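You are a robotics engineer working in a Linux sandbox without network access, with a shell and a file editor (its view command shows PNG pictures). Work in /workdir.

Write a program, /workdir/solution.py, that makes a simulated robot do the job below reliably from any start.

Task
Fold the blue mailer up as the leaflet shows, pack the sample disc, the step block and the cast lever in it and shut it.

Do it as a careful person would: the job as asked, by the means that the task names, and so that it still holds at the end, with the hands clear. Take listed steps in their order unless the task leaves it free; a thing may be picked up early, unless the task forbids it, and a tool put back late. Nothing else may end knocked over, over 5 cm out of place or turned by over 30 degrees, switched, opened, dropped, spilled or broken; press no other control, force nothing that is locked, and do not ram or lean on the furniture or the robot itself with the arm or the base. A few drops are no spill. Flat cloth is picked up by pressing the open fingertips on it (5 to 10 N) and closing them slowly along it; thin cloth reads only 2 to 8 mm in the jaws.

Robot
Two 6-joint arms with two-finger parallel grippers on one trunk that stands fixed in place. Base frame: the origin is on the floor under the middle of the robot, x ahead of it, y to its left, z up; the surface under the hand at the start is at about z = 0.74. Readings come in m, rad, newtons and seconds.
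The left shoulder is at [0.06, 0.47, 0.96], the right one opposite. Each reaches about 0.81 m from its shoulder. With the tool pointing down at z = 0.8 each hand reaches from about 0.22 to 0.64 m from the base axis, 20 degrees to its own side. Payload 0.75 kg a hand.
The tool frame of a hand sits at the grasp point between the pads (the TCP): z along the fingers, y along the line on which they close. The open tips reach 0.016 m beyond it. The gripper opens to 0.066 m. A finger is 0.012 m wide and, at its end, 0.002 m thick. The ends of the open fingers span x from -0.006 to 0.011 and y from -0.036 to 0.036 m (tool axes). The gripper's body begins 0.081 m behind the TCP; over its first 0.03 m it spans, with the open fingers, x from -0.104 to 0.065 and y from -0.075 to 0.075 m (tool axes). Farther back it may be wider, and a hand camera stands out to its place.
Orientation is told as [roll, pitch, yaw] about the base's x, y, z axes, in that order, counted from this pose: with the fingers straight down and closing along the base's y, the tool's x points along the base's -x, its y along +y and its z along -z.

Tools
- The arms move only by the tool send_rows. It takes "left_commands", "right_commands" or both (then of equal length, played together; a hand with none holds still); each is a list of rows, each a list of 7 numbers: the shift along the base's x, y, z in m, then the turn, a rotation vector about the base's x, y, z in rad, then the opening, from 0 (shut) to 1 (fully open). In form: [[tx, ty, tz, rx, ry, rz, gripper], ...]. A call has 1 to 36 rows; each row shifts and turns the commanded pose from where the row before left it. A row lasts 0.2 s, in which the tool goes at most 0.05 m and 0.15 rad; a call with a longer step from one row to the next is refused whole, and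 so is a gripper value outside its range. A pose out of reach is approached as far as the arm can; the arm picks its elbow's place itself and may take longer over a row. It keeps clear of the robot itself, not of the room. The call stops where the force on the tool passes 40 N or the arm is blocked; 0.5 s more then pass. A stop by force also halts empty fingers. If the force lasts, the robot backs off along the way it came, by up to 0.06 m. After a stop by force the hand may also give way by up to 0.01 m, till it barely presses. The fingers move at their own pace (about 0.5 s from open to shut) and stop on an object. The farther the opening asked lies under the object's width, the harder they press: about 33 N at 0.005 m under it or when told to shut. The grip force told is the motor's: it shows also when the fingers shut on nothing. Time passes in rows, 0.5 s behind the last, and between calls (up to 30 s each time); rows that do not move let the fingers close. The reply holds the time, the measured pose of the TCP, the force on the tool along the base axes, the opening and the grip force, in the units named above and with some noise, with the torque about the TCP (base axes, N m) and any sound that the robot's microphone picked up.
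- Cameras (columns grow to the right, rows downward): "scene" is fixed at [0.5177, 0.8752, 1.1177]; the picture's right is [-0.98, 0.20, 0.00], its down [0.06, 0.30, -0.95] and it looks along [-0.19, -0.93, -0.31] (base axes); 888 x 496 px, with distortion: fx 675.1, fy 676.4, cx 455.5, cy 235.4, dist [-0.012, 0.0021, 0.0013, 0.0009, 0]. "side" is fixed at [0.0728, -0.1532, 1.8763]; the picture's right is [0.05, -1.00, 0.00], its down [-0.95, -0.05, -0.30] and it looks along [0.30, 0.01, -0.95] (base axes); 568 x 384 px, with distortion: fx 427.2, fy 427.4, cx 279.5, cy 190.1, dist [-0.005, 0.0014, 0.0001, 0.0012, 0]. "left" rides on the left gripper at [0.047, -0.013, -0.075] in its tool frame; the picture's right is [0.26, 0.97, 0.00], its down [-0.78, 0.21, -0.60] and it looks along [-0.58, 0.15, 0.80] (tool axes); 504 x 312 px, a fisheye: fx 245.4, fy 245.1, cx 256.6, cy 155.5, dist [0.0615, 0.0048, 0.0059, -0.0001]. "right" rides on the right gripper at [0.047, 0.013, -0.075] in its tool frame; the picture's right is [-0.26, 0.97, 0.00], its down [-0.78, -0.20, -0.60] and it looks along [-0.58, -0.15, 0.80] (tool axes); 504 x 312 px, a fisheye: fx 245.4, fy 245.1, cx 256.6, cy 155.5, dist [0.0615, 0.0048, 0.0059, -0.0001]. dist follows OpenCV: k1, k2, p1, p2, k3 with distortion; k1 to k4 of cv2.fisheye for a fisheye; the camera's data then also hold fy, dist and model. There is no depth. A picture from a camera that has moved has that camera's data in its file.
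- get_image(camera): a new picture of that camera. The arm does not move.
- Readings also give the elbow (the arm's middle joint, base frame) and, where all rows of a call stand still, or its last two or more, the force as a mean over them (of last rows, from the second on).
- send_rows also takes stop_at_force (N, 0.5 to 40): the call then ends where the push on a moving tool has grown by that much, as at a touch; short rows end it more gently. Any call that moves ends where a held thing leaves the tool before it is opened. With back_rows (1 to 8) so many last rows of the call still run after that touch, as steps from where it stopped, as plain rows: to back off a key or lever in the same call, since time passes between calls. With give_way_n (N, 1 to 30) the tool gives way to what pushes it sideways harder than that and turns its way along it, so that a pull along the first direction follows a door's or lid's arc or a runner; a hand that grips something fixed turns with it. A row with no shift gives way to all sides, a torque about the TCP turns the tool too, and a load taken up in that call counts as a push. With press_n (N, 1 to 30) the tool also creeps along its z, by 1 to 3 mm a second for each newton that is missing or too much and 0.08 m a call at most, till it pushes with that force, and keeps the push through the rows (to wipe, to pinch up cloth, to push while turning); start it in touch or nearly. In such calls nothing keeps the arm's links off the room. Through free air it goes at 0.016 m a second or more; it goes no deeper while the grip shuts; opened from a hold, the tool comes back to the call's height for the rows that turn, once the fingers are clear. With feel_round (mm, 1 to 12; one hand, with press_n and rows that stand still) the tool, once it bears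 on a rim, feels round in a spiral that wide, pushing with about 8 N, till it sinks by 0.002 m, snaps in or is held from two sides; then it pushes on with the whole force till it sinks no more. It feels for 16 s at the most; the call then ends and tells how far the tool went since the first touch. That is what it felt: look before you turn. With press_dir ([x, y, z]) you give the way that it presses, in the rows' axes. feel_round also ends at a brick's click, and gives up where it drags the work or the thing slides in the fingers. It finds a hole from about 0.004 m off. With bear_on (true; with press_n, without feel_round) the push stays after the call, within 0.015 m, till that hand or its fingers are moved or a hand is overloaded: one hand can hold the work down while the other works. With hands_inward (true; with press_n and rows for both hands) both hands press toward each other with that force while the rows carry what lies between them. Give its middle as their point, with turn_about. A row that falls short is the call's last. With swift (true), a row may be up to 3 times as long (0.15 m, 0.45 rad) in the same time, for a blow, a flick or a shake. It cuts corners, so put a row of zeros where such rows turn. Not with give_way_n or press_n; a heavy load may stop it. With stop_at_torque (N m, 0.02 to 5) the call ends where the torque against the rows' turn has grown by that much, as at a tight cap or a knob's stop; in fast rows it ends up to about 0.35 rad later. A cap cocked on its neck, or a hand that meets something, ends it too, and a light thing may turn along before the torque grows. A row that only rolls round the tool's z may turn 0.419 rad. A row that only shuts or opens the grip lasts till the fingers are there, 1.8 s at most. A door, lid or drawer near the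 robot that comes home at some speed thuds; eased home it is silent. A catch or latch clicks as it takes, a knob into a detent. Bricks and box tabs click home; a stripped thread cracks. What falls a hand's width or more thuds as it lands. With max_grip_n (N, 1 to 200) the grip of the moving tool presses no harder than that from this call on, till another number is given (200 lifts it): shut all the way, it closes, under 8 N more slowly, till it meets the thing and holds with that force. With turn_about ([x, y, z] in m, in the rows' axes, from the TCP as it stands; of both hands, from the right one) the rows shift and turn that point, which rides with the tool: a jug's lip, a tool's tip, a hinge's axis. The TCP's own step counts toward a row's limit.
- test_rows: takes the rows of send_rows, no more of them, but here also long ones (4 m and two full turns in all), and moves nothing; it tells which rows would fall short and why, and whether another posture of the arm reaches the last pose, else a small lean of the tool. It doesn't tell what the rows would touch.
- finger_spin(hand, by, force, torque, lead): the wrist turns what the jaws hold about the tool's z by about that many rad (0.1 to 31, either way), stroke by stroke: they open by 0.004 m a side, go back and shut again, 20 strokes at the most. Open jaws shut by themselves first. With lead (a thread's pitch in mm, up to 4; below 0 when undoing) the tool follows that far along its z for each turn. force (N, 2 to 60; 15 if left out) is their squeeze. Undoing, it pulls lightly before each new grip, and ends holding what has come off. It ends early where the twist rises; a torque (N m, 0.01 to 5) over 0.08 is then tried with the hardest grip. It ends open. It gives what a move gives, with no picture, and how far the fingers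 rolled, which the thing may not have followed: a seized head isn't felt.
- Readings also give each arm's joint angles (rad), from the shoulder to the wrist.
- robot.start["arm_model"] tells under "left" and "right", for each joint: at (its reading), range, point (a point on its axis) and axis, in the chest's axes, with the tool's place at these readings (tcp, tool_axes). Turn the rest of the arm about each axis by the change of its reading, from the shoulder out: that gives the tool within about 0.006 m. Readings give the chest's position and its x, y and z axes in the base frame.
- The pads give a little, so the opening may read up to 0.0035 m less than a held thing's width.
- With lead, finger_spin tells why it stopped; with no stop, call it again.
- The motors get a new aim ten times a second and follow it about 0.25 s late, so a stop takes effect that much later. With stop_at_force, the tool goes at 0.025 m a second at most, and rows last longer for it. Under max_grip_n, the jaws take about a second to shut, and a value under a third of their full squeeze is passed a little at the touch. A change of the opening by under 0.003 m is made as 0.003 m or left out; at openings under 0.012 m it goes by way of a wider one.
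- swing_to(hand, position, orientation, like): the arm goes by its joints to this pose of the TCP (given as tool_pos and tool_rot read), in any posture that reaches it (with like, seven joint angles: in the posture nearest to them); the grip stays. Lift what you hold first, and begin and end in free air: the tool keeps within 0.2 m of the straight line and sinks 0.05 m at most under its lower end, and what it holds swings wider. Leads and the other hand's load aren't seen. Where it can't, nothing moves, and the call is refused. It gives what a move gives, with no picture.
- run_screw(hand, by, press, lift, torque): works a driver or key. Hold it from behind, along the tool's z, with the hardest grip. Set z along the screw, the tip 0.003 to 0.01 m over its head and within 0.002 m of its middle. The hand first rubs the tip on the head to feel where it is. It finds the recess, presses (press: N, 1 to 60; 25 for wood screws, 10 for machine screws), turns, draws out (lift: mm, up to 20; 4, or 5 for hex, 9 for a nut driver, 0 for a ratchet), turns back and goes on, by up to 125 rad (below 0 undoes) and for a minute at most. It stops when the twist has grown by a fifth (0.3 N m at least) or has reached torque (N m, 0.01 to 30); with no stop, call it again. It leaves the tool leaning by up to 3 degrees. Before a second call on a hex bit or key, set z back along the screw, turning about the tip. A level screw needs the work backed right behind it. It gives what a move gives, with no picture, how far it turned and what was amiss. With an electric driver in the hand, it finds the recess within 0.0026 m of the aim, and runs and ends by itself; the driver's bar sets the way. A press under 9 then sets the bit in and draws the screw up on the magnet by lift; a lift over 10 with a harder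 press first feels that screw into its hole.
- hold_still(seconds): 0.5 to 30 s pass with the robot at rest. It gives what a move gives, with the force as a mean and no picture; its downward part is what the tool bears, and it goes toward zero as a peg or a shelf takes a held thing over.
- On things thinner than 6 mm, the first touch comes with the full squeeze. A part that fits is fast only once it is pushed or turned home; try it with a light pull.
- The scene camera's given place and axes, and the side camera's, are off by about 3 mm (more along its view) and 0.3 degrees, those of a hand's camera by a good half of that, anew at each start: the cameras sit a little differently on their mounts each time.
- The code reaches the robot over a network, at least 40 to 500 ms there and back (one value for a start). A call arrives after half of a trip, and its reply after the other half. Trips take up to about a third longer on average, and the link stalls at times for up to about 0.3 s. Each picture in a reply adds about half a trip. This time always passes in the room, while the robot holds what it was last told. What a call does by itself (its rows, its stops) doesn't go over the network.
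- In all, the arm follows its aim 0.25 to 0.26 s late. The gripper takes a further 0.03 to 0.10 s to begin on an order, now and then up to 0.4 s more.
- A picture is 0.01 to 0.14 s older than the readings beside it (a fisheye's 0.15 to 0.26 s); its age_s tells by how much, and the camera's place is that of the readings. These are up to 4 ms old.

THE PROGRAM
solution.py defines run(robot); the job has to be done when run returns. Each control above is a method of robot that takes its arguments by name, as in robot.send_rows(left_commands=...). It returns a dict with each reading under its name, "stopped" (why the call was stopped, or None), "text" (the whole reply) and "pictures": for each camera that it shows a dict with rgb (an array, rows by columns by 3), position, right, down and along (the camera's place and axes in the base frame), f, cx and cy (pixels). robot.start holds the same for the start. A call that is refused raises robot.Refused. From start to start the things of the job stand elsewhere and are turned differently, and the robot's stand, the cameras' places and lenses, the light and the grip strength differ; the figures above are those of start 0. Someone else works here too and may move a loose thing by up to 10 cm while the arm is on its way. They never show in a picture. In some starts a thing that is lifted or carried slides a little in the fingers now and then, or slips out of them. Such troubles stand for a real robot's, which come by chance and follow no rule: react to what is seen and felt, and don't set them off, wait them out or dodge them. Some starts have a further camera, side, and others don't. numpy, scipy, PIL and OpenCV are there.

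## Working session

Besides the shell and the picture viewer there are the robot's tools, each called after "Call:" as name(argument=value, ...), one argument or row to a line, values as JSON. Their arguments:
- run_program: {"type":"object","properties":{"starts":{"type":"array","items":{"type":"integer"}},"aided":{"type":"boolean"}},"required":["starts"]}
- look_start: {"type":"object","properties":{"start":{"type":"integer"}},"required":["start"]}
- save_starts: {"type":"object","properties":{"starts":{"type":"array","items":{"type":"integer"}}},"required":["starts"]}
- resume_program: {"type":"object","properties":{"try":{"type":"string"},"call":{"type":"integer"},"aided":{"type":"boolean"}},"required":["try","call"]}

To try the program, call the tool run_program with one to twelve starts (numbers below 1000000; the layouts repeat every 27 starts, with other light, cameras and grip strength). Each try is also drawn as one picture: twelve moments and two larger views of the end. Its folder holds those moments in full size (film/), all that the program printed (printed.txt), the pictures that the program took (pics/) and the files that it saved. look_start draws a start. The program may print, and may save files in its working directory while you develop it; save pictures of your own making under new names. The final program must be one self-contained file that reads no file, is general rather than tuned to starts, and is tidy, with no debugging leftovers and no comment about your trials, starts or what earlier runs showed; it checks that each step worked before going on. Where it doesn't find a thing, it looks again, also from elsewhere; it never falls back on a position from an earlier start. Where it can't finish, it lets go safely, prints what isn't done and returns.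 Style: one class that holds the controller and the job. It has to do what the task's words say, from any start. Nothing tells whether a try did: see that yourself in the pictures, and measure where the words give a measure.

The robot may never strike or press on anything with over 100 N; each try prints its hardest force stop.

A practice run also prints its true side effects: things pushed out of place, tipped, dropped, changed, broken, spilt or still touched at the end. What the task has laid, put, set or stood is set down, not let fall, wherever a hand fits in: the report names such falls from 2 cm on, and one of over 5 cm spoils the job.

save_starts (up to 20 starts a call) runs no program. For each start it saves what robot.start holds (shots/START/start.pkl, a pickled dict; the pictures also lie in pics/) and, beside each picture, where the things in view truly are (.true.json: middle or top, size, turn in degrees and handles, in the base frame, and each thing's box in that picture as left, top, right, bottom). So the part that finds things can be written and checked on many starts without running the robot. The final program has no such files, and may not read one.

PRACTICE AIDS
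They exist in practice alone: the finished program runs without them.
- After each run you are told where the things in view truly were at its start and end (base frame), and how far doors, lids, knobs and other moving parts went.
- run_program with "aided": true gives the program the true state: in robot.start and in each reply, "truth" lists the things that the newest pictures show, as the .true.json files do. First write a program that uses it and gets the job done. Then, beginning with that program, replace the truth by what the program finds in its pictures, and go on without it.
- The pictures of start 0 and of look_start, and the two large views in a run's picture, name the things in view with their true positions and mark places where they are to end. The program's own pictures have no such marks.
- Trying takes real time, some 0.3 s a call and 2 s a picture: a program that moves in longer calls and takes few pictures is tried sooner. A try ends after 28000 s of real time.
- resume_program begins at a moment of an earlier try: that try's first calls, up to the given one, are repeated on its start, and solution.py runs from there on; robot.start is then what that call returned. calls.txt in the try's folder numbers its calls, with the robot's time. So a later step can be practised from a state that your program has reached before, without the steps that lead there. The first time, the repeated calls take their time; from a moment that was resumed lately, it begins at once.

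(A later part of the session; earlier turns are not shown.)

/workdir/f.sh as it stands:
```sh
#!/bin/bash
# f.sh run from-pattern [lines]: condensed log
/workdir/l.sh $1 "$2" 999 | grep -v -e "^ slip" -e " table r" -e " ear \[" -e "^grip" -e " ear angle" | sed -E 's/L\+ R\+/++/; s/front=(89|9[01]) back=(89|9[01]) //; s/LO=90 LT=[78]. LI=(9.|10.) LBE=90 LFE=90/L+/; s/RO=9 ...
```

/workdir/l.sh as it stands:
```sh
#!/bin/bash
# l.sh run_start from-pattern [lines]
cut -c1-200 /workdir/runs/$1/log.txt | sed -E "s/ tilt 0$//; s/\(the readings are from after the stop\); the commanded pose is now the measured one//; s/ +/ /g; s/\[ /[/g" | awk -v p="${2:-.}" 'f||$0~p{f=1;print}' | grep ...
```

```bash
cd /workdir; echo --- 20; ./f.sh 081_start20 "MARK folding the left wing"; echo --- 17; ./f.sh 081_start17 "MARK folding the right side" 110
```

```text
--- 20
==== MARK folding the left wing 644 t 1176.2
649 look (333,-52,11.2) lid=-11 L+ LW=98 R+ RW=98 [371 0.88 x1] d(-0.4,3.0,-0.8) 
655 tuck held r at [68.5 15.4 214.9] err [0.5 0.4 0.2] F [-0.4 -0.2 -2.4] w 2.0
657 r at [88.4 16.4 179.6] err [0.7 1.4 0.5] F [1.9 1.5 -1.9] w 2.0
659 max TRUE (333,-56,12.0) lid=-24 tuck=114 L+ LW=99 RI=99 RW=97
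662 look (332,-56,10.3) lid=-18 tuck=66 L+ LW=98 R+ RW=98 [176 0.90 x1] d(0.1,0.5,-0.7) 
==== MARK tuck 664 t 1207.4
667 (-18, 66) r at [98. 23.4 201.3] err [-3.7 3.4 -9.2] F [-5.3 -2.8 0. ] w 66.0
668 TRUE (334,-56,11.0) lid=-19 tuck=53 L+ LW=99 RW=96
669 (-10, 92) r at [66. 19. 183.4] err [-3.9 -1. -4.1] F [0.1 0.5 -1.2] w 58.0
670 TRUE (334,-56,11.0) lid=-15 tuck=53 L+ LW=99 RW=96
 # 671 ['stopped in row 4 (right hand): the held thing left the tool; the commanded pose is now the measured one']
672 (10, 112) r at [27.9 17.1 158.3] err [0.8 -2.9 0.5] F [0.3 2.7 -4.8] w 47.8
673 TRUE (280,-67,13.0) back=91 lid=-28 tuck=61 L+ LW=99 RT=80 RW=96
674 (22, 116) r at [12.7 17.8 146.4] err [1.9 -2.2 -1.2] F [-3.9 -2.2 -2.7] w 47.2
675 TRUE (271,-62,11.0) back=90 lid=-22 tuck=74 L+ LW=99 RT=80 RI=99 RW=96
676 (35, 120) r at [3.6 14.9 139.2] err [7.6 -5.1 5.7] F [-3.7 -0.7 -5.8] w 45.2
677 TRUE (266,-59,8.0) back=91 lid=-15 tuck=80 L+ LW=99 RT=80 RI=99 RW=96
678 (48, 120) r at [-2.6 13.9 129.4] err [13.9 -6.1 12.2] F [-3. 2.4 -10.9] w 46.6
679 TRUE (264,-58,7.0) back=91 lid=-7 tuck=91 L+ LW=99 RT=80 RI=99 RW=96
680 (58, 120) r at [-8.8 13.8 118.4] err [14.6 -6.2 15.5] F [1. 4.5 -18.3] w 48.8
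681 TRUE (264,-57,7.0) back=91 lid=3 tuck=102 L+ LW=99 RT=80 RI=99 RW=96
682 (67, 116) r at [-29.2 19.7 93.7] err [-0.4 -0.3 4.6] F [2.6 0.2 -9.3] w 49.6
683 TRUE (278,-51,8.0) lid=28 tuck=100 L+ LW=99 RT=80 RW=96
684 68 r at [-37. 17.6 105.3] err [5.6 -2.4 4.4] F [-1.1 1.7 -6.6] w 64.8
685 TRUE (269,-55,12.0) lid=6 tuck=98 LT=80 LI=99 LBE=90 LW=99 RT=80 RI=99 RW=96
686 80 r at [-36.9 19.1 102.7] err [10.4 -0.9 17.2] F [0.2 2.8 -24.6] w 64.2
687 TRUE (269,-55,12.0) lid=8 tuck=104 L+ LW=99 RT=80 RW=96
688 91 r at [-30.8 21.3 101.7] err [18. 1.3 31. ] F [0.7 4.8 -30.9] w 64.2
689 TRUE (269,-55,12.0) lid=16 tuck=105 L+ LW=99 RT=80 RW=96 tilt 5
691 91 r at [-28.7 22.2 101. ] err [20. 2.2 30.3] F [-0.7 3.4 -35.4] w 65.0
692 pressed TRUE (269,-55,12.0) lid=20 tuck=105 L+ LW=99 RT=80 RW=96 tilt 7
==== MARK pressed 692 t 1246.4
698 look (254,-58,11.2) lid=5 tuck=66 L+ LW=98 R+ RW=98 [568 0.93 x2] d(-1.5,1.0,0.2) 
shutting the lid: the lid is not shut
==== TROUBLE 700
707 look (254,-58,11.3) lid=5 tuck=66 L+ LW=99 R+ RW=97 [563 0.93 x1] d(-1.7,0.9,0.3) 
715 look (254,-57,11.6) lid=5 tuck=66 L+ LW=99 R+ RW=97 [226 0.90 x1] d(-0.7,2.2,0.6) 
==== MARK tuck 717 t 1274.4
721 (5, 66) r at [42.9 22.5 200.3] err [-3.1 2.5 -2.1] F [-1.7 -1.2 -1.8] w 66.0
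722 TRUE (255,-59,11.0) lid=5 tuck=72 L+ LW=99 RI=99 RW=96
723 (13, 92) r at [18.3 23.7 171.9] err [-5.6 3.7 2. ] F [2.9 1.4 -0.7] w 63.2
724 TRUE (255,-59,11.0) lid=15 tuck=87 L+ LW=99 RI=99 RW=96
725 (10, 112) r at [21. 24.1 160.3] err [-5.9 4.1 2.6] F [4. 1.8 -3.1] w 48.8
726 TRUE (255,-59,11.0) lid=14 tuck=107 L+ LW=99 RT=80 RW=96
727 (22, 116) r at [4.8 23.3 148.8] err [-5.9 3.3 1.3] F [-1.5 -2.4 -2.9] w 48.2
728 TRUE (255,-59,11.0) lid=26 tuck=110 L+ LW=99 RT=80 RW=96
729 (35, 120) r at [-8.9 22.6 135.2] err [-4.8 2.6 1.8] F [-0.6 -3.1 -1.4] w 43.8
730 TRUE (255,-59,11.0) lid=36 tuck=115 L+ LW=99 RT=80 RW=96
731 (48, 120) r at [-20.8 22. 120.2] err [-4.2 2. 3.2] F [1.7 -0.8 -3.7] w 43.6
732 TRUE (256,-60,11.0) lid=48 tuck=115 L+ LW=99 RT=80 RW=96
733 (58, 120) r at [-27.7 21.7 106.1] err [-4.3 1.7 3.2] F [1.3 -1.4 -3.9] w 43.2
734 TRUE (256,-60,11.0) lid=58 tuck=115 L+ LW=99 RT=80 RW=96
735 (67, 116) r at [-31.4 21.1 93.5] err [-2.5 1.1 4.5] F [0.6 -1.1 -3.7] w 47.2
736 TRUE (256,-60,11.0) lid=64 tuck=112 L+ LW=99 RT=80 RW=96
737 68 r at [-38.3 17.7 105. ] err [4.4 -2.3 4.2] F [-1.3 1.9 -1.8] w 66.0
738 TRUE (255,-61,11.0) lid=63 tuck=105 L+ LW=99 RT=80 RW=96
 # 739 ["right hand out of reach, approached as far as the arm can: row 1 (row 1: the arm would meet the robot's body; short by 0.003 m and 0.0 rad)"]
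739 80 r at [-41.4 18.5 99.8] err [6. -1.5 14.4] F [-2.2 0.9 -4.1] w 66.0
740 TRUE (255,-61,11.0) lid=68 tuck=104 L+ LW=99 RT=80 RW=96
 # 741 ["right hand out of reach, approached as far as the arm can: row 1 (row 1: the arm would meet the robot's body; short by 0.039 m and 0.035 rad)"]
741 91 r at [-41.6 18.4 99.4] err [7.3 -1.6 28.8] F [-3.1 0.5 -4.7] w 66.0
742 TRUE (255,-61,11.0) lid=68 tuck=104 L+ LW=99 RT=80 RW=96
 # 743 ["right hand out of reach, approached as far as the arm can: row 1 (row 1: the arm would meet the robot's body; short by 0.044 m and 0.035 rad)"]
744 91 r at [-42.1 18.2 97.9] err [6.7 -1.8 27.3] F [-1. -0.4 -3.4] w 66.0
745 pressed TRUE (255,-61,11.0) lid=69 tuck=104 L+ LW=99 RT=80 RW=96
==== MARK pressed 745 t 1309.6
 # 746 ["right hand out of reach, approached as far as the arm can: row 1 (row 1: the arm would meet the robot's body; short by 0.017 m and 0.017 rad)"]
751 look (253,-61,11.5) lid=71 tuck=90 L+ LW=99 R+ RW=97 [483 0.91 x1] d(-2.1,-0.2,0.5) tuck=103
shutting the lid: the lid is not shut
==== TROUBLE 753
760 look (253,-62,11.6) lid=71 tuck=106 L+ LW=99 R+ RW=97 [489 0.91 x1] d(-2.3,-0.5,0.6) 
768 look (252,-61,11.9) lid=71 tuck=107 L+ LW=99 R+ RW=97 [226 0.88 x1] d(-3.1,0.2,0.9) 
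==== MARK tuck 770 t 1335.1
 # 771 ["right hand out of reach, approached as far as the arm can: row 7 (row 7: the arm would meet the robot's body; short by 0.041 m and 0.07 rad)"]
 # 772 ["right hand out of reach, approached as far as the arm can: row 1 (row 1: the arm would meet the robot's body; short by 0.047 m and 0.087 rad)"]
 # 773 ["right hand out of reach, approached as far as the arm can: row 1 (row 1: the arm would meet the robot's body; short by 0.051 m and 0.087 rad)"]
 # 774 ["right hand out of reach, approached as far as the arm can: row 1 (row 1: the arm would meet the robot's body; short by 0.049 m and 0.087 rad)"]
 # 775 ["right hand out of reach, approached as far as the arm can: row 1 (row 1: the arm would meet the robot's body; short by 0.05 m and 0.07 rad)"]
775 (71, 107) r at [-57.2 -91.1 101.9] err [-24.2 -111.1 18.3] F [0.9 0.9 -0.7] w 53.0
776 TRUE (255,-61,11.0) back=91 lid=70 tuck=104 L+ LW=99 R+ RW=96
 # 777 ["right hand out of reach, approached as far as the arm can: row 1 (row 1: the arm would meet the robot's body; short by 0.035 m and 0.052 rad)", "stoppe
shutting the lid: stopped in row 1 (right hand): the arm was blocked (arm near the robot's body); the commanded pose is now the measured one
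==== TROUBLE 777
Not done: shutting the lid
--- 17
==== MARK folding the right side 434 t 877.4
446 look (330,-49,11.9) lid=-19 ++ [762 0.84 x1] d(4.0,1.9,0.9) 
spy 451 | disc 0.93 (526,432,0) d(-8,8,0)
456 disc l at [291.2 429.8 4.5] err [0.2 -0.6 1.5] F [0.2 -0.9 -6.9] w 48.5
 # 459 ['stopped in row 7 (left hand): the held thing left the tool; the commanded pose is now the measured one']
packing the disc: stopped in row 7 (left hand): the held thing left the tool; the commanded pose is now the measured one
466 look (330,-49,11.9) lid=-19 ++ [774 0.85 x1] d(4.0,2.1,0.9) 
in box 471 | disc 0.00 (60,-600,0) d(-256,-819,0)
found 482 | disc 0.90 (316,218,0) d(0,-1,0) | block 0.90 (356,452,70) d(-6,6,1) | lever 0.93 (428,-440,180) d(9,4,0)
spy 484 | disc 0.93 (316,220,0) d(0,1,0)
488 disc l at [42.9 266.7 2.9] err [1. 0.7 -0.1] F [-0.9 2.7 -6.9] w 48.1
504 set l at [-15.1 0. 1.7] err [0. 0. 0.] F [1.6 -6.1 -1.1] w 48.1
in box 508 | disc 0.96 (318,-54,0) d(3,2,0)
513 look (330,-49,11.9) lid=-19 ++ [101 0.11 x3] d(-32.0,275.1,-47.1) 
packing the parts: the mailer does not look as expected
==== TROUBLE 515
522 look (367,-323,59.1) lid=-20 ++ [654 0.94 x3] d(5.0,0.6,0.1) 
538 look (337,-50,11.4) lid=-19 ++ [734 0.80 x1] d(3.1,3.2,0.4) 
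spy 542 | block 0.94 (356,454,70) d(-6,8,1)
547 block l at [118.4 490.4 1.7] err [0.5 0.2 -1.3] F [-0.7 0. -1.4] w 29.2
564 set l at [6.1 45.6 5.1] err [0. 0. 0.] F [1.4 -3. -4. ] w 29.2
in box 568 | disc 0.58 (316,-8,0) d(18,-76,0) | block 0.69 (344,-4,15) d(8,3,4)
573 look (337,-50,11.4) lid=-19 ++ [727 0.80 x1] d(3.1,3.2,0.4) 
true parts {'disc': ([-15.0, 123.0], 26, 0), 'block': ([7.0, 42.0], 0, 0), 'lever': ([2.0, -403.0], -11, 0)}
spy 577 | lever 0.91 (428,-440,180) d(9,4,0)
583 lever r at [13.8 -400.7 5. ] err [1.7 -0.3 2. ] F [-0.2 0. -5.1] w 30.0
595 set r at [6.5 -49.6 10.7] err [0. 0. 0.] F [2.5 1.3 -8. ] w 30.0
in box 599 | lever 0.91 (354,-100,10) d(4,2,-2) | block 0.71 (342,-2,10) d(6,6,-1) | disc 0.25 (314,-6,0) d(16,-74,0)
604 look (337,-51,11.6) lid=-19 ++ [746 0.81 x1] d(3.0,2.9,0.6) 
true parts {'disc': ([-14.0, 124.0], 25, 0), 'block': ([8.0, 42.0], -1, 0), 'lever': ([2.0, -53.0], 0, 0)}
==== MARK packing the parts 606 t 1166.7
613 tuck held l at [70. -15.5 217.3] err [0.2 -0.5 2.6] F [0.4 -0.6 1.4] w 1.9
614 look (337,-51,11.2) lid=-3 ++ [437 0.68 x3] d(3.8,3.3,0.2) 
618 right wing r at [59.3 -53.2 144.3] err [-0.1 -0.7 -0.1] F [4.7 2.6 -1.6] w 39.2
618 l at [71.9 -13.5 219.3] err [1.9 1.3 4.6] F [-2. -0.2 1.8] w 1.9
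619 145 TRUE (332,-51,10.0) lid=-8 tuck=5 LT=80 R+ RW=144 tilt 1
621 right wing r at [64.3 -47.6 143.4] err [2.1 -2.8 -0.1] F [2. 2. -1.6] w 11.8
621 l at [72.2 -13.7 219.8] err [2.2 1.1 5.1] F [-0.7 1.4 1.1] w 1.9
622 max TRUE (334,-51,11.0) lid=-8 tuck=4 LT=80 R+ RW=168 tilt 1
628 look (338,-48,11.2) lid=-12 ++ RW=99 [753 0.80 x1] d(3.2,3.8,0.2) 
==== MARK folding the right wing 630 t 1215.7
637 tuck held r at [71. 15.5 218.2] err [1.3 0.5 3.5] F [-3.4 -2. 0. ] w 1.9
638 look (338,-49,10.9) lid=-3 ++ RW=99 [577 0.71 x1] d(3.4,2.7,0.9) 
643 left wing l at [62.4 55.7 142. ] err [3.5 3.2 -2.3] F [2.1 -4.2 -1.1] w 38.9
643 r at [73.5 13.4 219. ] err [3.8 -3.1 4.3] F [-4. -0.3 0.5] w 1.9
644 145 TRUE (336,-56,10.0) lid=-7 tuck=5 L+ LW=142 RT=81 RI=98 RBE=90 RW=98 tilt 1
646 left wing l at [64.5 48. 139.5] err [2.7 3.2 -4. ] F [1.9 -4. -0.8] w 12.2
646 r at [73.4 13.1 219.7] err [3.8 -3.4 5. ] F [-2.3 -0.1 -1.2] w 1.9
647 max TRUE (338,-55,10.0) lid=-7 tuck=4 L+ LW=166 RT=81 RI=98 RBE=90 RW=98 tilt 1
653 look (342,-51,10.9) lid=-12 L+ LW=100 R+ RW=98 [735 0.81 x1] d(3.7,2.9,0.9) 
==== MARK folding the left wing 655 t 1264.3
659 look (342,-50,10.7) lid=-12 L+ LW=100 R+ RW=98 [368 0.83 x1] d(3.8,3.6,0.7) 
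668 tuck held r at [69. 13.8 211.7] err [-0.4 -1.2 -3. ] F [-1.5 -3.3 1.3] w 1.9
670 r at [87.1 17.8 183.1] err [-1.8 2.8 4.3] F [2.8 1.7 -1.8] w 1.9
672 max TRUE (341,-53,11.0) lid=-21 tuck=110 L+ LW=97 RI=98 RW=98
675 look (343,-52,10.3) lid=-15 tuck=65 L+ LW=99 R+ RW=98 [161 0.76 x1] d(3.9,2.9,0.3) 
==== MARK tuck 677 t 1300.7
680 (-15, 65) r at [93.9 22.6 204.2] err [-1.9 2.6 -7.2] F [-5.5 -3.1 -0.1] w 64.0
681 TRUE (340,-55,11.0) lid=-20 tuck=55 L+ LW=97 RW=98
682 (-7, 92) r at [65.7 21.6 196.2] err [1.3 1.6 9.8] F [1.5 2.9 -5.6] w 58.8
683 TRUE (340,-55,11.0) lid=-17 tuck=55 L+ LW=97 RW=98
684 (10, 112) r at [43.9 20.3 200.8] err [15.7 0.3 42.7] F [-5.8 0. -35.3] w 48.1
685 TRUE (340,-55,11.0) lid=-4 tuck=35 L+ LW=97 RW=98
shutting the lid: the tuck flap did not go in
==== TROUBLE 685
692 look (280,-251,-8.2) front=91 back=87 lid=-4 tuck=52 L+ LW=99 R+ RW=96 [492 0.87 x3] d(4.3,1.5,0.8) lid=-10
 # 695 ['left hand out of reach, approached as far as the arm can: row 11 (row 11: joint 2 at its end (1 is at the shoulder); short by 0.039 m and 0.07 rad)']
 # 696 ['left hand out of reach, approached as far as the arm can: row 1 (row 1: joint 2 at its end (1 is at the shoulder); short by 0.048 m and 0.14 rad)']
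 # 697 ['left hand out of reach, approached as far as the arm can: row 1 (row 1: joint 2 at its end (1 is at the shoulder); short by 0.049 m and 0.14 rad)']
 # 698 ['left hand out of reach, approached as far as the arm can: row 1 (row 1: joint 2 at its end (1 is at the shoulder); short by 0.049 m and 0.14 rad)']
 # 699 ['left hand out of reach, approached as far as the arm can: row 1 (row 1: joint 2 at its end (1 is at the shoulder); short by 0.048 m and 0.14 rad)']
700 look (280,-250,-8.5) front=91 back=87 lid=-5 tuck=53 L+ LW=100 R+ RW=96 [303 0.83 x1] d(4.1,2.1,0.5) lid=-10
==== MARK tuck 702 t 1334.2
705 (-5, 53) r at [81.9 20.7 215.3] err [-2.3 0.7 -1.4] F [-3.7 -1.1 0.3] w 65.9
706 TRUE (280,-252,-7.0) back=90 lid=-16 tuck=52 L+ LW=97 R+ RW=98
707 (3, 92) r at [60.6 19. 196.9] err [10.3 -1. 15.4] F [-3.3 4.7 -20.8] w 59.9
708 TRUE (280,-252,-7.0) lid=-12 tuck=54 LO=90 LT=79 LI=100 LW=97 RT=82 RI=97 RBE=90 RW=98
 # 709 ['stopped in row 2 (right hand): the force on the tool passed its limit at 45 N ']
shutting the lid: stopped in row 2 (right hand): the force on the tool passed its limit at 45 N 
==== TROUBLE 709
716 look (285,-251,-5.7) front=91 back=88 lid=-6 tuck=47 L+ LW=100 R+ RW=95 [532 0.88 x1] d(5.0,1.5,1.3) lid=-12
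 # 719 ['left hand out of reach, approached as far as the arm can: row 11 (row 11: joint 2 at its end (1 is at the shoulder); short by 0.028 m and 0.052 rad)']
 # 720 ['left hand out of reach, approached as far as the arm can: row 1 (row 1: joint 2 at its end (1 is at the shoulder); short by 0.048 m and 0.14 rad)']
 # 721 ['left hand out of reach, approached as far as the arm can: row 1 (row 1: joint 2 at its end (1 is at the shoulder); short by 0.046 m and 0.14 rad)']
 # 722 ['left hand out of reach, approached as far as the arm can: row 1 (row 1: joint 2 at its end (1 is at the shoulder); short by 0.048 m and 0.14 rad)']
 # 723 ['left hand out of reach, approached as far as the arm can: row 1 (row 1: joint 2 at its end (1 is at the shoulder); short by 0.049 m and 0.14 rad)']
724 look (285,-250,-5.8) front=91 back=88 lid=-7 tuck=48 L+ LW=99 R+ RW=95 [312 0.79 x1] d(4.9,2.1,1.2) lid=-12
==== MARK tuck 726 t 1362.7
729 (-7, 48) r at [87.7 21.2 217. ] err [-2.7 1.2 -2.2] F [-2.9 -0.3 0.3] w 65.1
730 TRUE (287,-252,-3.0) back=90 lid=-16 tuck=51 LO=90 LT=79 LI=100 LBE=90 LW=97 RT=82 RI=97 RBE=90 RW=98
731 (1, 92) r at [50.5 18.9 182.2] err [-2.4 -1.1 -0.4] F [-0.9 0.3 -0.5] w 59.2
732 TRUE (287,-252,-3.0) lid=-6 tuck=53 LO=90 LT=79 LI=100 LBE=90 LW=97 RT=82 RW=98
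733 (10, 112) r at [35.6 18.7 162.5] err [2.5 -1.3 2.4] F [-0. 2.4 -4.6] w 48.5
734 TRUE (242,-248,-3.0) back=91 lid=-23 tuck=56 LO=90 LT=79 LI=100 LBE=90 LW=97 RT=82 RI=97 RW=98
 # 735 ['stopped in row 3 (right hand): the held thing left the tool; the commanded pose is now the measured one']
 # 736 ['left hand out of reach, approached as far as the arm can: row 1 (row 1: joint 2 at its end (1 is at the shoulder); short by 0.047 m and 0.14 rad)']
736 (22, 116) r at [21.5 18.5 156.7] err [5.4 -1.5 6.2] F [-4.1 -1.3 -5. ] w 43.7
737 TRUE (242,-244,-3.0) back=91 lid=-14 tuck=60 LO=90 LT=79 LI=100 LBE=90 LW=97 RT=82 RI=97 RW=98
738 (35, 120) r at [6.5 20.1 145. ] err [5.8 0.1 8.2] F [-1.3 2.7 -12.2] w 45.9
739 TRUE (244,-238,-5.0) lid=-2 tuck=69 LO=90 LT=79 LI=100 LBE=90 LW=97 RT=82 RW=98
740 (48, 120) r at [-6.6 22.8 130.7] err [6. 2.8 9.9] F [0.8 6.1 -19.6] w 45.9
741 TRUE (247,-232,-6.0) lid=12 tuck=71 LO=90 LT=79 LI=100 LBE=90 LW=97 RT=82 RI=97 RW=98
742 (58, 120) r at [-15.3 22.8 116.6] err [4.8 2.8 9.9] F [1.9 6.3 -21.3] w 47.0
743 TRUE (247,-232,-6.0) lid=22 tuck=76 LO=90 LT=79 LI=100 LBE=90 LW=97 RT=82 RI=97 RW=98
744 (67, 116) r at [-18.8 22.2 103.4] err [7.5 2.2 10.3] F [2. 2.5 -21.7] w 48.5
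745 TRUE (247,-232,-6.0) lid=30 tuck=82 LO=90 LT=79 LI=100 LBE=90 LW=97 RT=82 RI=97 RW=98
746 68 r at [-22.7 20.1 112.9] err [15.9 0.1 9.3] F [-7.4 2. -17.7] w 66.2
747 TRUE (238,-231,-1.0) lid=9 tuck=79 LT=79 LI=100 LBE=90 LW=97 RT=82 RI=97 RW=98
748 80 r at [-22.3 22. 101.8] err [21.7 2. 13.4] F [-9.5 3.3 -24.7] w 66.2
749 TRUE (236,-230,0.0) lid=10 tuck=101 LO=90 LT=79 LI=100 LBE=90 LW=97 RT=82 RW=98
```

```bash
cd /workdir; wc -l src/*.py; cat full.sh; cat src/10_geom.py src/20_model.py
```

```text
  182 src/10_geom.py
  245 src/20_model.py
   52 src/25_parts.py
  217 src/30_ctrl.py
   83 src/40_steps.py
  356 src/50_fold.py
  180 src/55_pack.py
  154 src/60_shut.py
   86 src/dev.py
 1555 total
#!/bin/bash
# full.sh [first stage] [last stage, exclusive] [resume run] [call]
R=${3:+,('$3',$4)}
/workdir/mk.sh <<EOF
def run(robot):
    j=Dev(robot$R); j.span=(${1:-0},${2:-99})
    try: j.run()
    except Exception:
        import traceback; print(traceback.format_exc())
EOF
"""Fold the blue mailer, pack three parts in it and shut it.

Lengths are in mm and angles in degrees; only the calls to the robot use m and rad.
Box frame: origin under the middle of the base panel, x toward the lid, y to the left, z up.
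A hand pose is [x, y, z, lean_x, lean_y, spin, opening, fx, fy, fz]: the point between the
fingertips, the lean of the fingers from straight down, the heading of the gripper's bulky side,
the opening, and the force in N with which the fingertips are to push there.
"""
import re
from itertools import permutations
from types import SimpleNamespace

import cv2
import numpy as np
from scipy.spatial.transform import Rotation

HANDS = ("left", "right")
CAMERAS = ("left", "right", "scene")
SIDE = {"left": 1, "right": -1}
OTHER = {"left": "right", "right": "left"}
TABLE = 740.0
JAWS = 66.0
TIP = np.array([4.0, 0.0, 16.0])
TOOL_DOWN = np.diag([-1.0, 1.0, -1.0])
DEAD_BAND = np.array([0.12, 0.62, 0.33, 0.15, 0.25, 0.12])
STIFFNESS = np.array([1190.0, 3900.0, 3700.0, 850.0, 2100.0, 500.0])  # N mm per degree
UP = np.array([0.0, 0.0, 1.0])
PLACE = ("x", "y", "yaw")
WIDTHS = {"disc": 48.6, "block": 29.2, "lever": 30.2}
STATIONS = {"walls": (380, 45, 85), "left": (345, 15, -15), "right": (342, -20, 15), "lid": (330, -50, 12)}
SLOTS = {"disc": (-16, 0), "block": (6, 48), "lever": (6, -50)}


def sin(a):
    return np.sin(np.radians(a))


def cos(a):
    return np.cos(np.radians(a))


def heading(v):
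    return float(np.degrees(np.arctan2(v[1], v[0])))


def wrap(a, middle=0.0, period=360.0):
    return (a - middle + period / 2) % period - period / 2 + middle


def unit(v):
    return np.asarray(v, float) / np.linalg.norm(v)


def turn(v):
    """Rotation matrix of a rotation vector in degrees."""
    return cv2.Rodrigues(np.radians(np.asarray(v, float)))[0]


def turn_of(R):
    return Rotation.from_matrix(R).as_rotvec(degrees=True)


# ---------------------------------------------------------------------------------- arms

def hand_pose(x, y, z, lean_x=0.0, lean_y=0.0, spin=0.0, opening=0.0, force=(0, 0, 0)):
    return np.array([x, y, z, lean_x, lean_y, spin, opening, *force], float)


def changed(pose, shift=(0, 0, 0), opening=None, force=(0, 0, 0)):
    return hand_pose(*pose[:3] + shift, *pose[3:6], pose[6] if opening is None else opening, force)


def attitude(pose):
    return turn([pose[4], -pose[3], 0]) @ turn(UP * pose[5]) @ TOOL_DOWN


def pose_of(hand, tip, R, opening):
    z = R[:, 2]
    lean = z[:2] * np.degrees(np.arccos(np.clip(-z[2], -1, 1))) / (np.hypot(*z[:2]) + 1e-9)
    spin = heading(turn([-lean[1], lean[0], 0]) @ -R[:, 0])
    return unwound(hand, hand_pose(*tip, *lean, spin, opening))


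def joint_axes(hand, tip, R):
    """Axis and a point on it for the six joints, from the shoulder out."""
    shoulder = np.array([60.0, 470.0 * SIDE[hand], 960.0])
    wrist = tip - R @ (TIP + [0, 0, 200])
    span = wrist - shoulder
    reach = np.linalg.norm(span)
    out = unit([span[0], span[1], 0])
    rise = np.arcsin(span[2] / reach) + np.arccos(min(1.0, (reach ** 2 + 306 ** 2 - 300 ** 2) / (612 * reach)))
    elbow = shoulder + 306 * (out * np.cos(rise) + UP * np.sin(rise))
    across, forearm = np.cross(UP, out), unit(wrist - elbow)
    return [(UP, shoulder), (across, shoulder), (across, elbow), (forearm, wrist),
            (unit(np.cross(forearm, R[:, 2])), wrist), (R[:, 2], wrist)]


def arm_span(hand, pose):
    """The distance from the shoulder to the wrist."""
    axes = joint_axes(hand, pose[:3], attitude(pose))
    return np.linalg.norm(axes[3][1] - axes[0][1])


def unwound(hand, pose):
    """The pose with the whole turns of its spin chosen as the wrist's last joint needs them."""
    R = attitude(pose)
    axes = [axis for axis, _ in joint_axes(hand, pose[:3], R)]
    roll = np.degrees(np.arctan2(np.cross(axes[4], R[:, 1]) @ axes[5], axes[4] @ R[:, 1]))
    return np.r_[pose[:5], wrap(pose[5], heading(axes[1]) - 90 - roll), pose[6:]]


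def true_frame(hand, tip, R, offsets):
    """Where a hand that reads (tip, R) is, given the errors of its joint readings."""
    for (axis, point), offset in reversed(list(zip(joint_axes(hand, tip, R), offsets))):
        Q = turn(axis * offset)
        tip, R = point + Q @ (tip - point), Q @ R
    return tip, R


def read_frame(hand, tip, R, offsets):
    """The inverse of true_frame."""
    p, Q = tip, R
    for _ in range(4):
        p1, Q1 = true_frame(hand, p, Q, offsets)
        p, Q = p + tip - p1, R @ Q1.T @ Q
    return p, Q


# ------------------------------------------------------------------------------- cameras

def make_camera(data):
    u, _, v = np.linalg.svd(np.stack([data["right"], data["down"], data["along"]], 1))
    rgb = np.asarray(data["rgb"])
    smooth = cv2.GaussianBlur(rgb.astype(np.float32), (0, 0), 0.7)
    light, tint = smooth.mean(-1), smooth[..., 2] - smooth[..., 0]
    warmth = -tint / (3 * light + 20)
    blue = warmth / (np.percentile(warmth[warmth < -0.11], 40) if (warmth < -0.11).sum() > 50 else -0.2)
    dark = (light < 0.4 * np.percentile(light, 90)) & (np.abs(blue) < 0.4)
    votes = cv2.resize(np.where(blue > 0.5, 1, dark - 1.0).astype(np.float32), None, fx=0.5, fy=0.5, interpolation=cv2.INTER_AREA)
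    return SimpleNamespace(p=np.array(data["position"]) * 1000, R=u @ v, rgb=rgb, light=light, tint=tint, warmth=warmth, blue=blue,
                           votes=votes, dark=dark.astype(np.float32), fisheye=data.get("model") == "fisheye",
                           f=np.array([data["f"], data.get("fy", data["f"])]),
                           c=np.array([data["cx"], data["cy"]]), k=np.array(data.get("dist", [0.0] * 5), float))


def shifted(cam, twist):
    """The camera moved by twist: a shift, and a turn about its pivot."""
    Q = turn(twist[3:])
    return SimpleNamespace(**{**vars(cam), "R": Q @ cam.R, "p": cam.pivot + Q @ (cam.p - cam.pivot) + twist[:3]})


def project(cam, points):
    q, k = (points - cam.p) @ cam.R, cam.k
    if cam.fisheye:
        r = np.hypot(q[..., :1], q[..., 1:2]) + 1e-9
        t = np.arctan2(r, q[..., 2:])
        return cam.c + cam.f * q[..., :2] * t * np.polyval([*k[3::-1], 1], t * t) / r
    a, b = np.moveaxis(q[..., :2] / np.maximum(q[..., 2:], 1.0), -1, 0)
    r2 = np.minimum(a * a + b * b, 2.0)
    g = np.polyval([k[4], k[1], k[0], 1], r2)
    return cam.c + cam.f * np.stack([a * g + 2 * k[2] * a * b + k[3] * (r2 + 2 * a * a),
                                     b * g + k[2] * (r2 + 2 * b * b) + 2 * k[3] * a * b], -1)


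def rays(cam, pixels):
    m = (np.asarray(pixels, float) - cam.c) / cam.f
    if cam.fisheye:
        d = np.linalg.norm(m, axis=1, keepdims=True) + 1e-9
        t = d
        for _ in range(10):
            t = d / np.polyval([*cam.k[3::-1], 1], t * t)
        return np.c_[np.sin(t) * m / d, np.cos(t)] @ cam.R.T
    q = np.c_[cv2.undistortPoints(m[:, None], np.eye(3), cam.k)[:, 0], np.ones(len(m))]
    return q / np.linalg.norm(q, axis=1, keepdims=True) @ cam.R.T


def sample(image, pixels, outside=None):
    q = pixels.astype(np.float32)
    border = dict(borderMode=cv2.BORDER_REPLICATE) if outside is None else dict(borderValue=outside)
    return cv2.remap(image, q[..., 0], q[..., 1], cv2.INTER_LINEAR, **border)


# -------------------------------------------------------------------------------- mailer

HALF = 1.4


def mailer_panels():
    """For each panel of the flat blank: its parent, a point and the axis of its crease, its outline."""
    table = {
        "base": (None, (0, 0), (0, 0), [(-61.5, -98.3), (61.5, -98.3), (61.5, 98.3), (-61.5, 98.3)]),
        "front": ("base", (-61.5, 0), (0, 1), [(-61.5, -95), (-61.5, 95), (-130.7, 95), (-130.7, -95)]),
        "back": ("base", (61.5, 0), (0, -1), [(61.5, -95), (130.7, -95), (130.7, 95), (61.5, 95)]),
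        "lid": ("back", (130.7, 0), (0, -1), [(130.7, -87.2), (250.4, -87.2), (250.4, 87.2), (130.7, 87.2)]),
        "tuck": ("lid", (250.4, 0), (0, -1), [(250.4, -82.5), (291, -82.5), (302, -79.5), (310, -71.5), (313, -60.5),
                                              (313, 60.5), (310, 71.5), (302, 79.5), (291, 82.5), (250.4, 82.5)])}
    ear = [(65, 95), (128.5, 95), (126, 128.5), (112.5, 152.5), (68, 152.5), (65, 149)]
    for hand, s in SIDE.items():
        for name, parent, y, outline in (
                ("outer", "base", 98.3, [(-63, 98.3), (63, 98.3), (63, 167.2), (-63, 167.2)]),
                ("top", hand + " outer", 167.2, [(-58.5, 167.2), (58.5, 167.2), (58.5, 174.1), (-58.5, 174.1)]),
                ("inner", hand + " top", 174.1, [(-58.5, 174.1), (58.5, 174.1), (55.7, 242), (-55.7, 242)]),
                ("back ear", "back", 95, ear),
                ("front ear", "front", 95, [(-a, b) for a, b in ear]),
                ("wing", "lid", 87.2, [(134.5, 87.2), (243.5, 87.2), (222.5, 147), (184.5, 147), (165, 132),
                                       (152, 119), (143, 108), (137, 97)])):
            table[f"{hand} {name}"] = (parent, (0, s * y), (s, 0), [(a, s * b) for a, b in outline])
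    panels = {}
    for name, (parent, point, axis, outline) in table.items():
        corners = np.array(outline, float)
        if cv2.contourArea(corners.astype(np.float32), True) < 0:
            corners = corners[::-1]
        panels[name] = SimpleNamespace(parent=parent, point=np.array([*point, 0.0]), axis=np.array([*axis, 0.0]),
                                       corners=corners, chain=[name] + (panels[parent].chain if parent else []))
    return panels


def edge_samples(step, phase):
    """Points along all panel edges: panel index, place and direction on the flat blank."""
    rows = []
    for i, panel in enumerate(PANELS.values()):
        for a, b in zip(panel.corners, np.roll(panel.corners, -1, 0)):
            n = max(1, int(np.linalg.norm(b - a) / step))
            rows += [(i, *(a + (b - a) * (j + phase) / n), 0, *unit(b - a), 0) for j in range(n)]
    rows = np.array(rows)
    return rows[:, 0].astype(int), rows[:, 1:4], rows[:, 4:]


PANELS = mailer_panels()
NAMES = list(PANELS)
EDGE_PANEL, EDGE_POINT, EDGE_WAY = edge_samples(5.0, 0.5)
RIM_PANEL, RIM_POINT, _ = edge_samples(35.0, 0.0)


def panel_frames(box):
    """Rotations and shifts that take points of the flat blank to the room, one for each panel."""
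    Rs, ts = [turn(UP * box["yaw"])], [np.array([box["x"], box["y"], TABLE + HALF])]
    for name in NAMES[1:]:
        panel = PANELS[name]
        R, t = Rs[NAMES.index(panel.parent)], ts[NAMES.index(panel.parent)]
        Q = turn(panel.axis * box[name])
        Rs.append(R @ Q)
        ts.append(t + R @ (panel.point - Q @ panel.point))
    return np.array(Rs), np.array(ts)


def first_hit(frames, origin, directions, grow=0.0):
    """Distance to the first panel on each ray, and that panel's index or -1."""
    depth, who = np.full(len(directions), np.inf), np.full(len(directions), -1)
    for i, (R, t, panel) in enumerate(zip(*frames, PANELS.values())):
        a, d = R.T @ (origin - t), directions @ R
        s = (np.sign(a[2]) * HALF - a[2]) / np.where(np.abs(d[:, 2]) < 1e-9, 1e-9, d[:, 2])
        edges = np.roll(panel.corners, -1, 0) - panel.corners
        normals = edges[:, ::-1] * [1, -1] / np.linalg.norm(edges, axis=1, keepdims=True)
        beyond = (a[:2] + s[:, None] * d[:, :2]) @ normals.T - (panel.corners * normals).sum(1)
        hit = (s > 0) & (s < depth) & (beyond.max(1) < grow)
        depth[hit], who[hit] = s[hit], i
    return depth, who


def visible_edges(frames, cam, only=None):
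    """The points of the mailer's outline, or of one panel's edges, that the camera sees, with pixels and normals."""
    Rs, ts = frames
    facing = np.sign(np.einsum("nj,nj->n", Rs[:, :, 2], cam.p - ts))[EDGE_PANEL, None]
    points = np.einsum("nij,nj->ni", Rs[EDGE_PANEL], EDGE_POINT + facing * HALF * UP) + ts[EDGE_PANEL]
    pixels = project(cam, points)
    way = project(cam, points + np.einsum("nij,nj->ni", Rs[EDGE_PANEL], EDGE_WAY)) - pixels
    normals = way[:, ::-1] * [-1, 1] * facing / (np.linalg.norm(way, axis=1, keepdims=True) + 1e-9)
    keep = (pixels > 3).all(1) & (pixels < np.array(cam.light.shape[::-1]) - 4).all(1) & ((points - cam.p) @ cam.R[:, 2] > 10)
    if only:
        keep &= EDGE_PANEL == NAMES.index(only)
    edges = SimpleNamespace(panel=EDGE_PANEL[keep], points=points[keep], pixels=pixels[keep], normals=normals[keep])
    if not keep.any():
        return None
    distance = np.linalg.norm(edges.points - cam.p, axis=1)
    seen = first_hit(frames, cam.p, (edges.points - cam.p) / distance[:, None])[0] > distance - 4
    if not only:
        seen &= first_hit(frames, cam.p, rays(cam, edges.pixels - 2 * edges.normals))[1] >= 0
        seen &= first_hit(frames, cam.p, rays(cam, edges.pixels + 3 * edges.normals), 1.5)[1] < 0
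    return SimpleNamespace(**{k: v[seen] for k, v in vars(edges).items()}) if seen.any() else None


def ear_angle(box, name, cams):
    """The angle of an ear that stands in front of blue card, found by its pale cut edge; None if none is seen."""
    def pale(angle, cam):
        edges = visible_edges(panel_frames({**box, name: angle}), cam, name)
        if edges is None:
            return 0.0
        blue = sample(cam.blue, edges.pixels[:, None] + np.arange(-3.0, 3.1)[None, :, None] * edges.normals[:, None])
        beside = np.minimum(blue[:, 0], blue[:, -1])
        return (np.clip((beside - blue[:, 2:-2].min(1)) / 0.3, 0, 1) * (beside > 0.5) * (edges.points[:, 2] > TABLE + 8)).sum()

    angles = np.arange(30.0, 150.0, 3.0)
    scores = np.array([sum(pale(angle, cam) for cam in cams) for angle in angles])
    print('   ear', scores.round().astype(int)[::2])  #D
    return float(angles[scores.argmax()]) if scores.max() > np.median(scores) + 4 else None


def edge_offsets(cam, edges, reach):
    """How far along its normal each edge point is from the nearest rim of blue card; nan where there is none."""
    steps = np.arange(-reach - 5, reach + 5.1)
    lines = edges.pixels[:, None] + steps[None, :, None] * edges.normals[:, None]
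    blue, tint, dark = (sample(image, lines) for image in (cam.blue, cam.tint, cam.dark))
    k = np.arange(4, len(steps) - 6)
    rim = ((blue[:, k] >= 0.5) & (blue[:, k + 1] < 0.5) & (blue[:, k - 2] > 0.6) & (blue[:, k + 3] < 0.35)
           & (dark[:, k + 4] + dark[:, k + 6] < 1.2))
    contrast = np.maximum(tint[:, k - 2] - tint[:, k + 3], 1e-3)
    width = sum(np.clip((tint[:, k + i] - tint[:, k + 3]) / contrast, 0, 1) for i in (-1, 0, 1, 2))
    offsets = np.where(rim, steps[k] - 1.5 + width, 1e9)
    nearest = offsets[np.arange(len(offsets)), np.abs(offsets).argmin(1)]
    middle = len(steps) // 2
    return np.where(nearest < 1e8, nearest, np.nan), (dark[:, middle - 2] < 0.5) & (dark[:, middle + 4] < 0.5)


def fit_mailer(box, free, cams, shared=(), reaches=(20, 12, 8, 5, 3, 3)):
    """Fit the mailer's outline to pictures.

    free gives the spread of each quantity of box that may change, shared the spread of unknowns that move
    the cameras through each camera's matrix `lever`. Each camera may also move by its own `slack`.
    """
    keys, n = list(free), len(free) + len(shared)
    spread = np.concatenate([list(free.values()), shared] + [cam.slack for cam in cams])
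    x = np.zeros(len(spread))
    for reach in reaches:
        now = {**box, **{k: box[k] + d for k, d in zip(keys, x * spread)}}
        frames = Rs, ts = panel_frames(now)
        rows, misses, expected = [np.zeros((0, len(x)))], [np.zeros(0)], 0
        for j, cam in enumerate(cams):
            lever = np.zeros((6, len(x)))
            lever[:, n + 6 * j:n + 6 * j + 6] = np.eye(6)
            if len(shared):
                lever[:, len(keys):n] = cam.lever
            cam = shifted(cam, lever @ (x * spread))
            edges = visible_edges(frames, cam)
            if edges is None:
                continue
            miss, clear = edge_offsets(cam, edges, reach)
            expected += clear.sum()
            slope = np.stack([((project(cam, edges.points + e) - edges.pixels) * edges.normals).sum(1)
                              for e in np.eye(3) * 0.1], 1) * 10
            J = -np.c_[slope, np.radians(np.cross(edges.points - cam.pivot, slope))] @ lever
            for i, key in enumerate(keys):
                if key in ("x", "y"):
                    J[:, i] = slope[:, "xy".index(key)]
                elif key == "yaw":
                    J[:, i] = np.radians(np.cross(edges.points - ts[0], slope)[:, 2])
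                else:
                    m, panel = NAMES.index(key), PANELS[key]
                    carried = np.array([key in p.chain for p in PANELS.values()])[edges.panel]
                    arm = edges.points - Rs[m] @ panel.point - ts[m]
                    J[:, i] = np.radians(np.cross(arm, slope) @ Rs[m] @ panel.axis) * carried
            rows.append(J[np.isfinite(miss)] * spread)
            misses.append(miss[np.isfinite(miss)])
        J, miss, step, scale = np.concatenate(rows), np.concatenate(misses), np.zeros(len(x)), max(reach / 4, 0.8)
        for _ in range(6):
            weight = 1 / (1 + ((miss - J @ step) / scale) ** 2) / (3 * scale) ** 2
            H = J.T @ (J * weight[:, None]) + np.eye(len(x))
            step = np.linalg.solve(H, J.T @ (weight * miss) - x)
        x += step
    good = int((np.abs(miss - J @ step) < 1.5).sum())
    return SimpleNamespace(box={**box, **{k: float(box[k] + d) for k, d in zip(keys, x * spread)}},
                           shared=(x * spread)[len(keys):n], good=good, share=good / max(expected, 1),
                           doubt=dict(zip(keys, np.sqrt(np.diag(np.linalg.inv(H))) * spread)))


def overlap(box, cams):
    """How many more pixels of blue card than of anything else the mailer would cover."""
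    Rs, ts = panel_frames(box)
    points = np.einsum("nij,nj->ni", Rs[RIM_PANEL], RIM_POINT) + ts[RIM_PANEL]
    total = 0.0
    for cam in cams:
        pixels = np.round(np.clip(project(cam, points), -3000, 3000) * 8 - 4).astype(np.int32)
        mask = np.zeros(cam.votes.shape, np.uint8)
        for i in range(len(NAMES)):
            cv2.fillPoly(mask, [pixels[RIM_PANEL == i]], 1, shift=4)
        total += cv2.mean(cam.votes, mask)[0] * cv2.countNonZero(mask)
    return total


def scan_mailer(guess, free, cams):
    """Move the quantities named in free, one at a time, to where the mailer covers the blue pixels best."""
    ways = [{key: 1} for key in free]
    ways += [{key: 1, PANELS[key].parent: -1} for key in ("lid", "tuck") if key in free and PANELS[key].parent in free]

    def score(box):
        return overlap(box, cams) - 20 * sum(np.log1p(((box[key] - guess[key]) / spread) ** 2) for key, spread in free.items())

    best, top = guess, score(guess)
    for steps in ((0.5, 1, 1.6, 2.3, 3, 4, 5), (0.3, 0.7, 1.2, 2), (0.15, 0.4, 0.8)):
        for way in ways:
            start, spread = best, min(free[key] for key in way)
            for step in np.r_[steps, np.negative(steps)] * spread:
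                box = {**start, **{key: start[key] + sign * step for key, sign in way.items()}}
                value = score(box) if all(-100 < box[key] < 175 for key in way if key in PANELS) else -np.inf
                if value > top:
                    best, top = box, value
    return best


def table_map(cam, z, step):
    """A grid over the table at height z, and its pixels."""
    x, y = np.meshgrid(np.arange(60, 780, step), np.arange(-600, 600, step), indexing="ij")
    points = np.stack([x, y, np.full_like(x, z)], -1).astype(float)
    pixels = project(cam, points)
    pixels[(points - cam.p) @ cam.R[:, 2] < 10] = -9
    return points, pixels


def search_blank(cams, step=5):
    """Place and heading of the flat blank, by sliding its shape over a top view of all that is blue."""
    votes = 0
    for cam in cams:
        points, pixels = table_map(cam, TABLE + 2 * HALF, step)
        votes = votes + sample(np.where(cam.blue > 0.5, 1, cam.dark - 1).astype(np.float32), pixels, 0)
    size = 330 // step
    votes = cv2.copyMakeBorder(votes, *[size] * 4, cv2.BORDER_CONSTANT, value=0)
    best = (-np.inf,)
    for yaw in range(-180, 180, 3):
        shape = np.zeros((2 * size + 1,) * 2, np.float32)
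        for panel in PANELS.values():
            corners = (panel.corners @ turn(UP * yaw)[:2, :2].T)[:, ::-1] / step + size
            cv2.fillConvexPoly(shape, np.round(corners * 16).astype(np.int32), 1.0, shift=4)
        _, score, _, (j, i) = cv2.minMaxLoc(cv2.matchTemplate(votes, shape, cv2.TM_CCORR))
        best = max(best, (score, *points[i, j, :2], yaw))
    return {**dict.fromkeys(NAMES[1:], 0.0), **dict(zip(("x", "y", "yaw"), map(float, best[1:])))}
```

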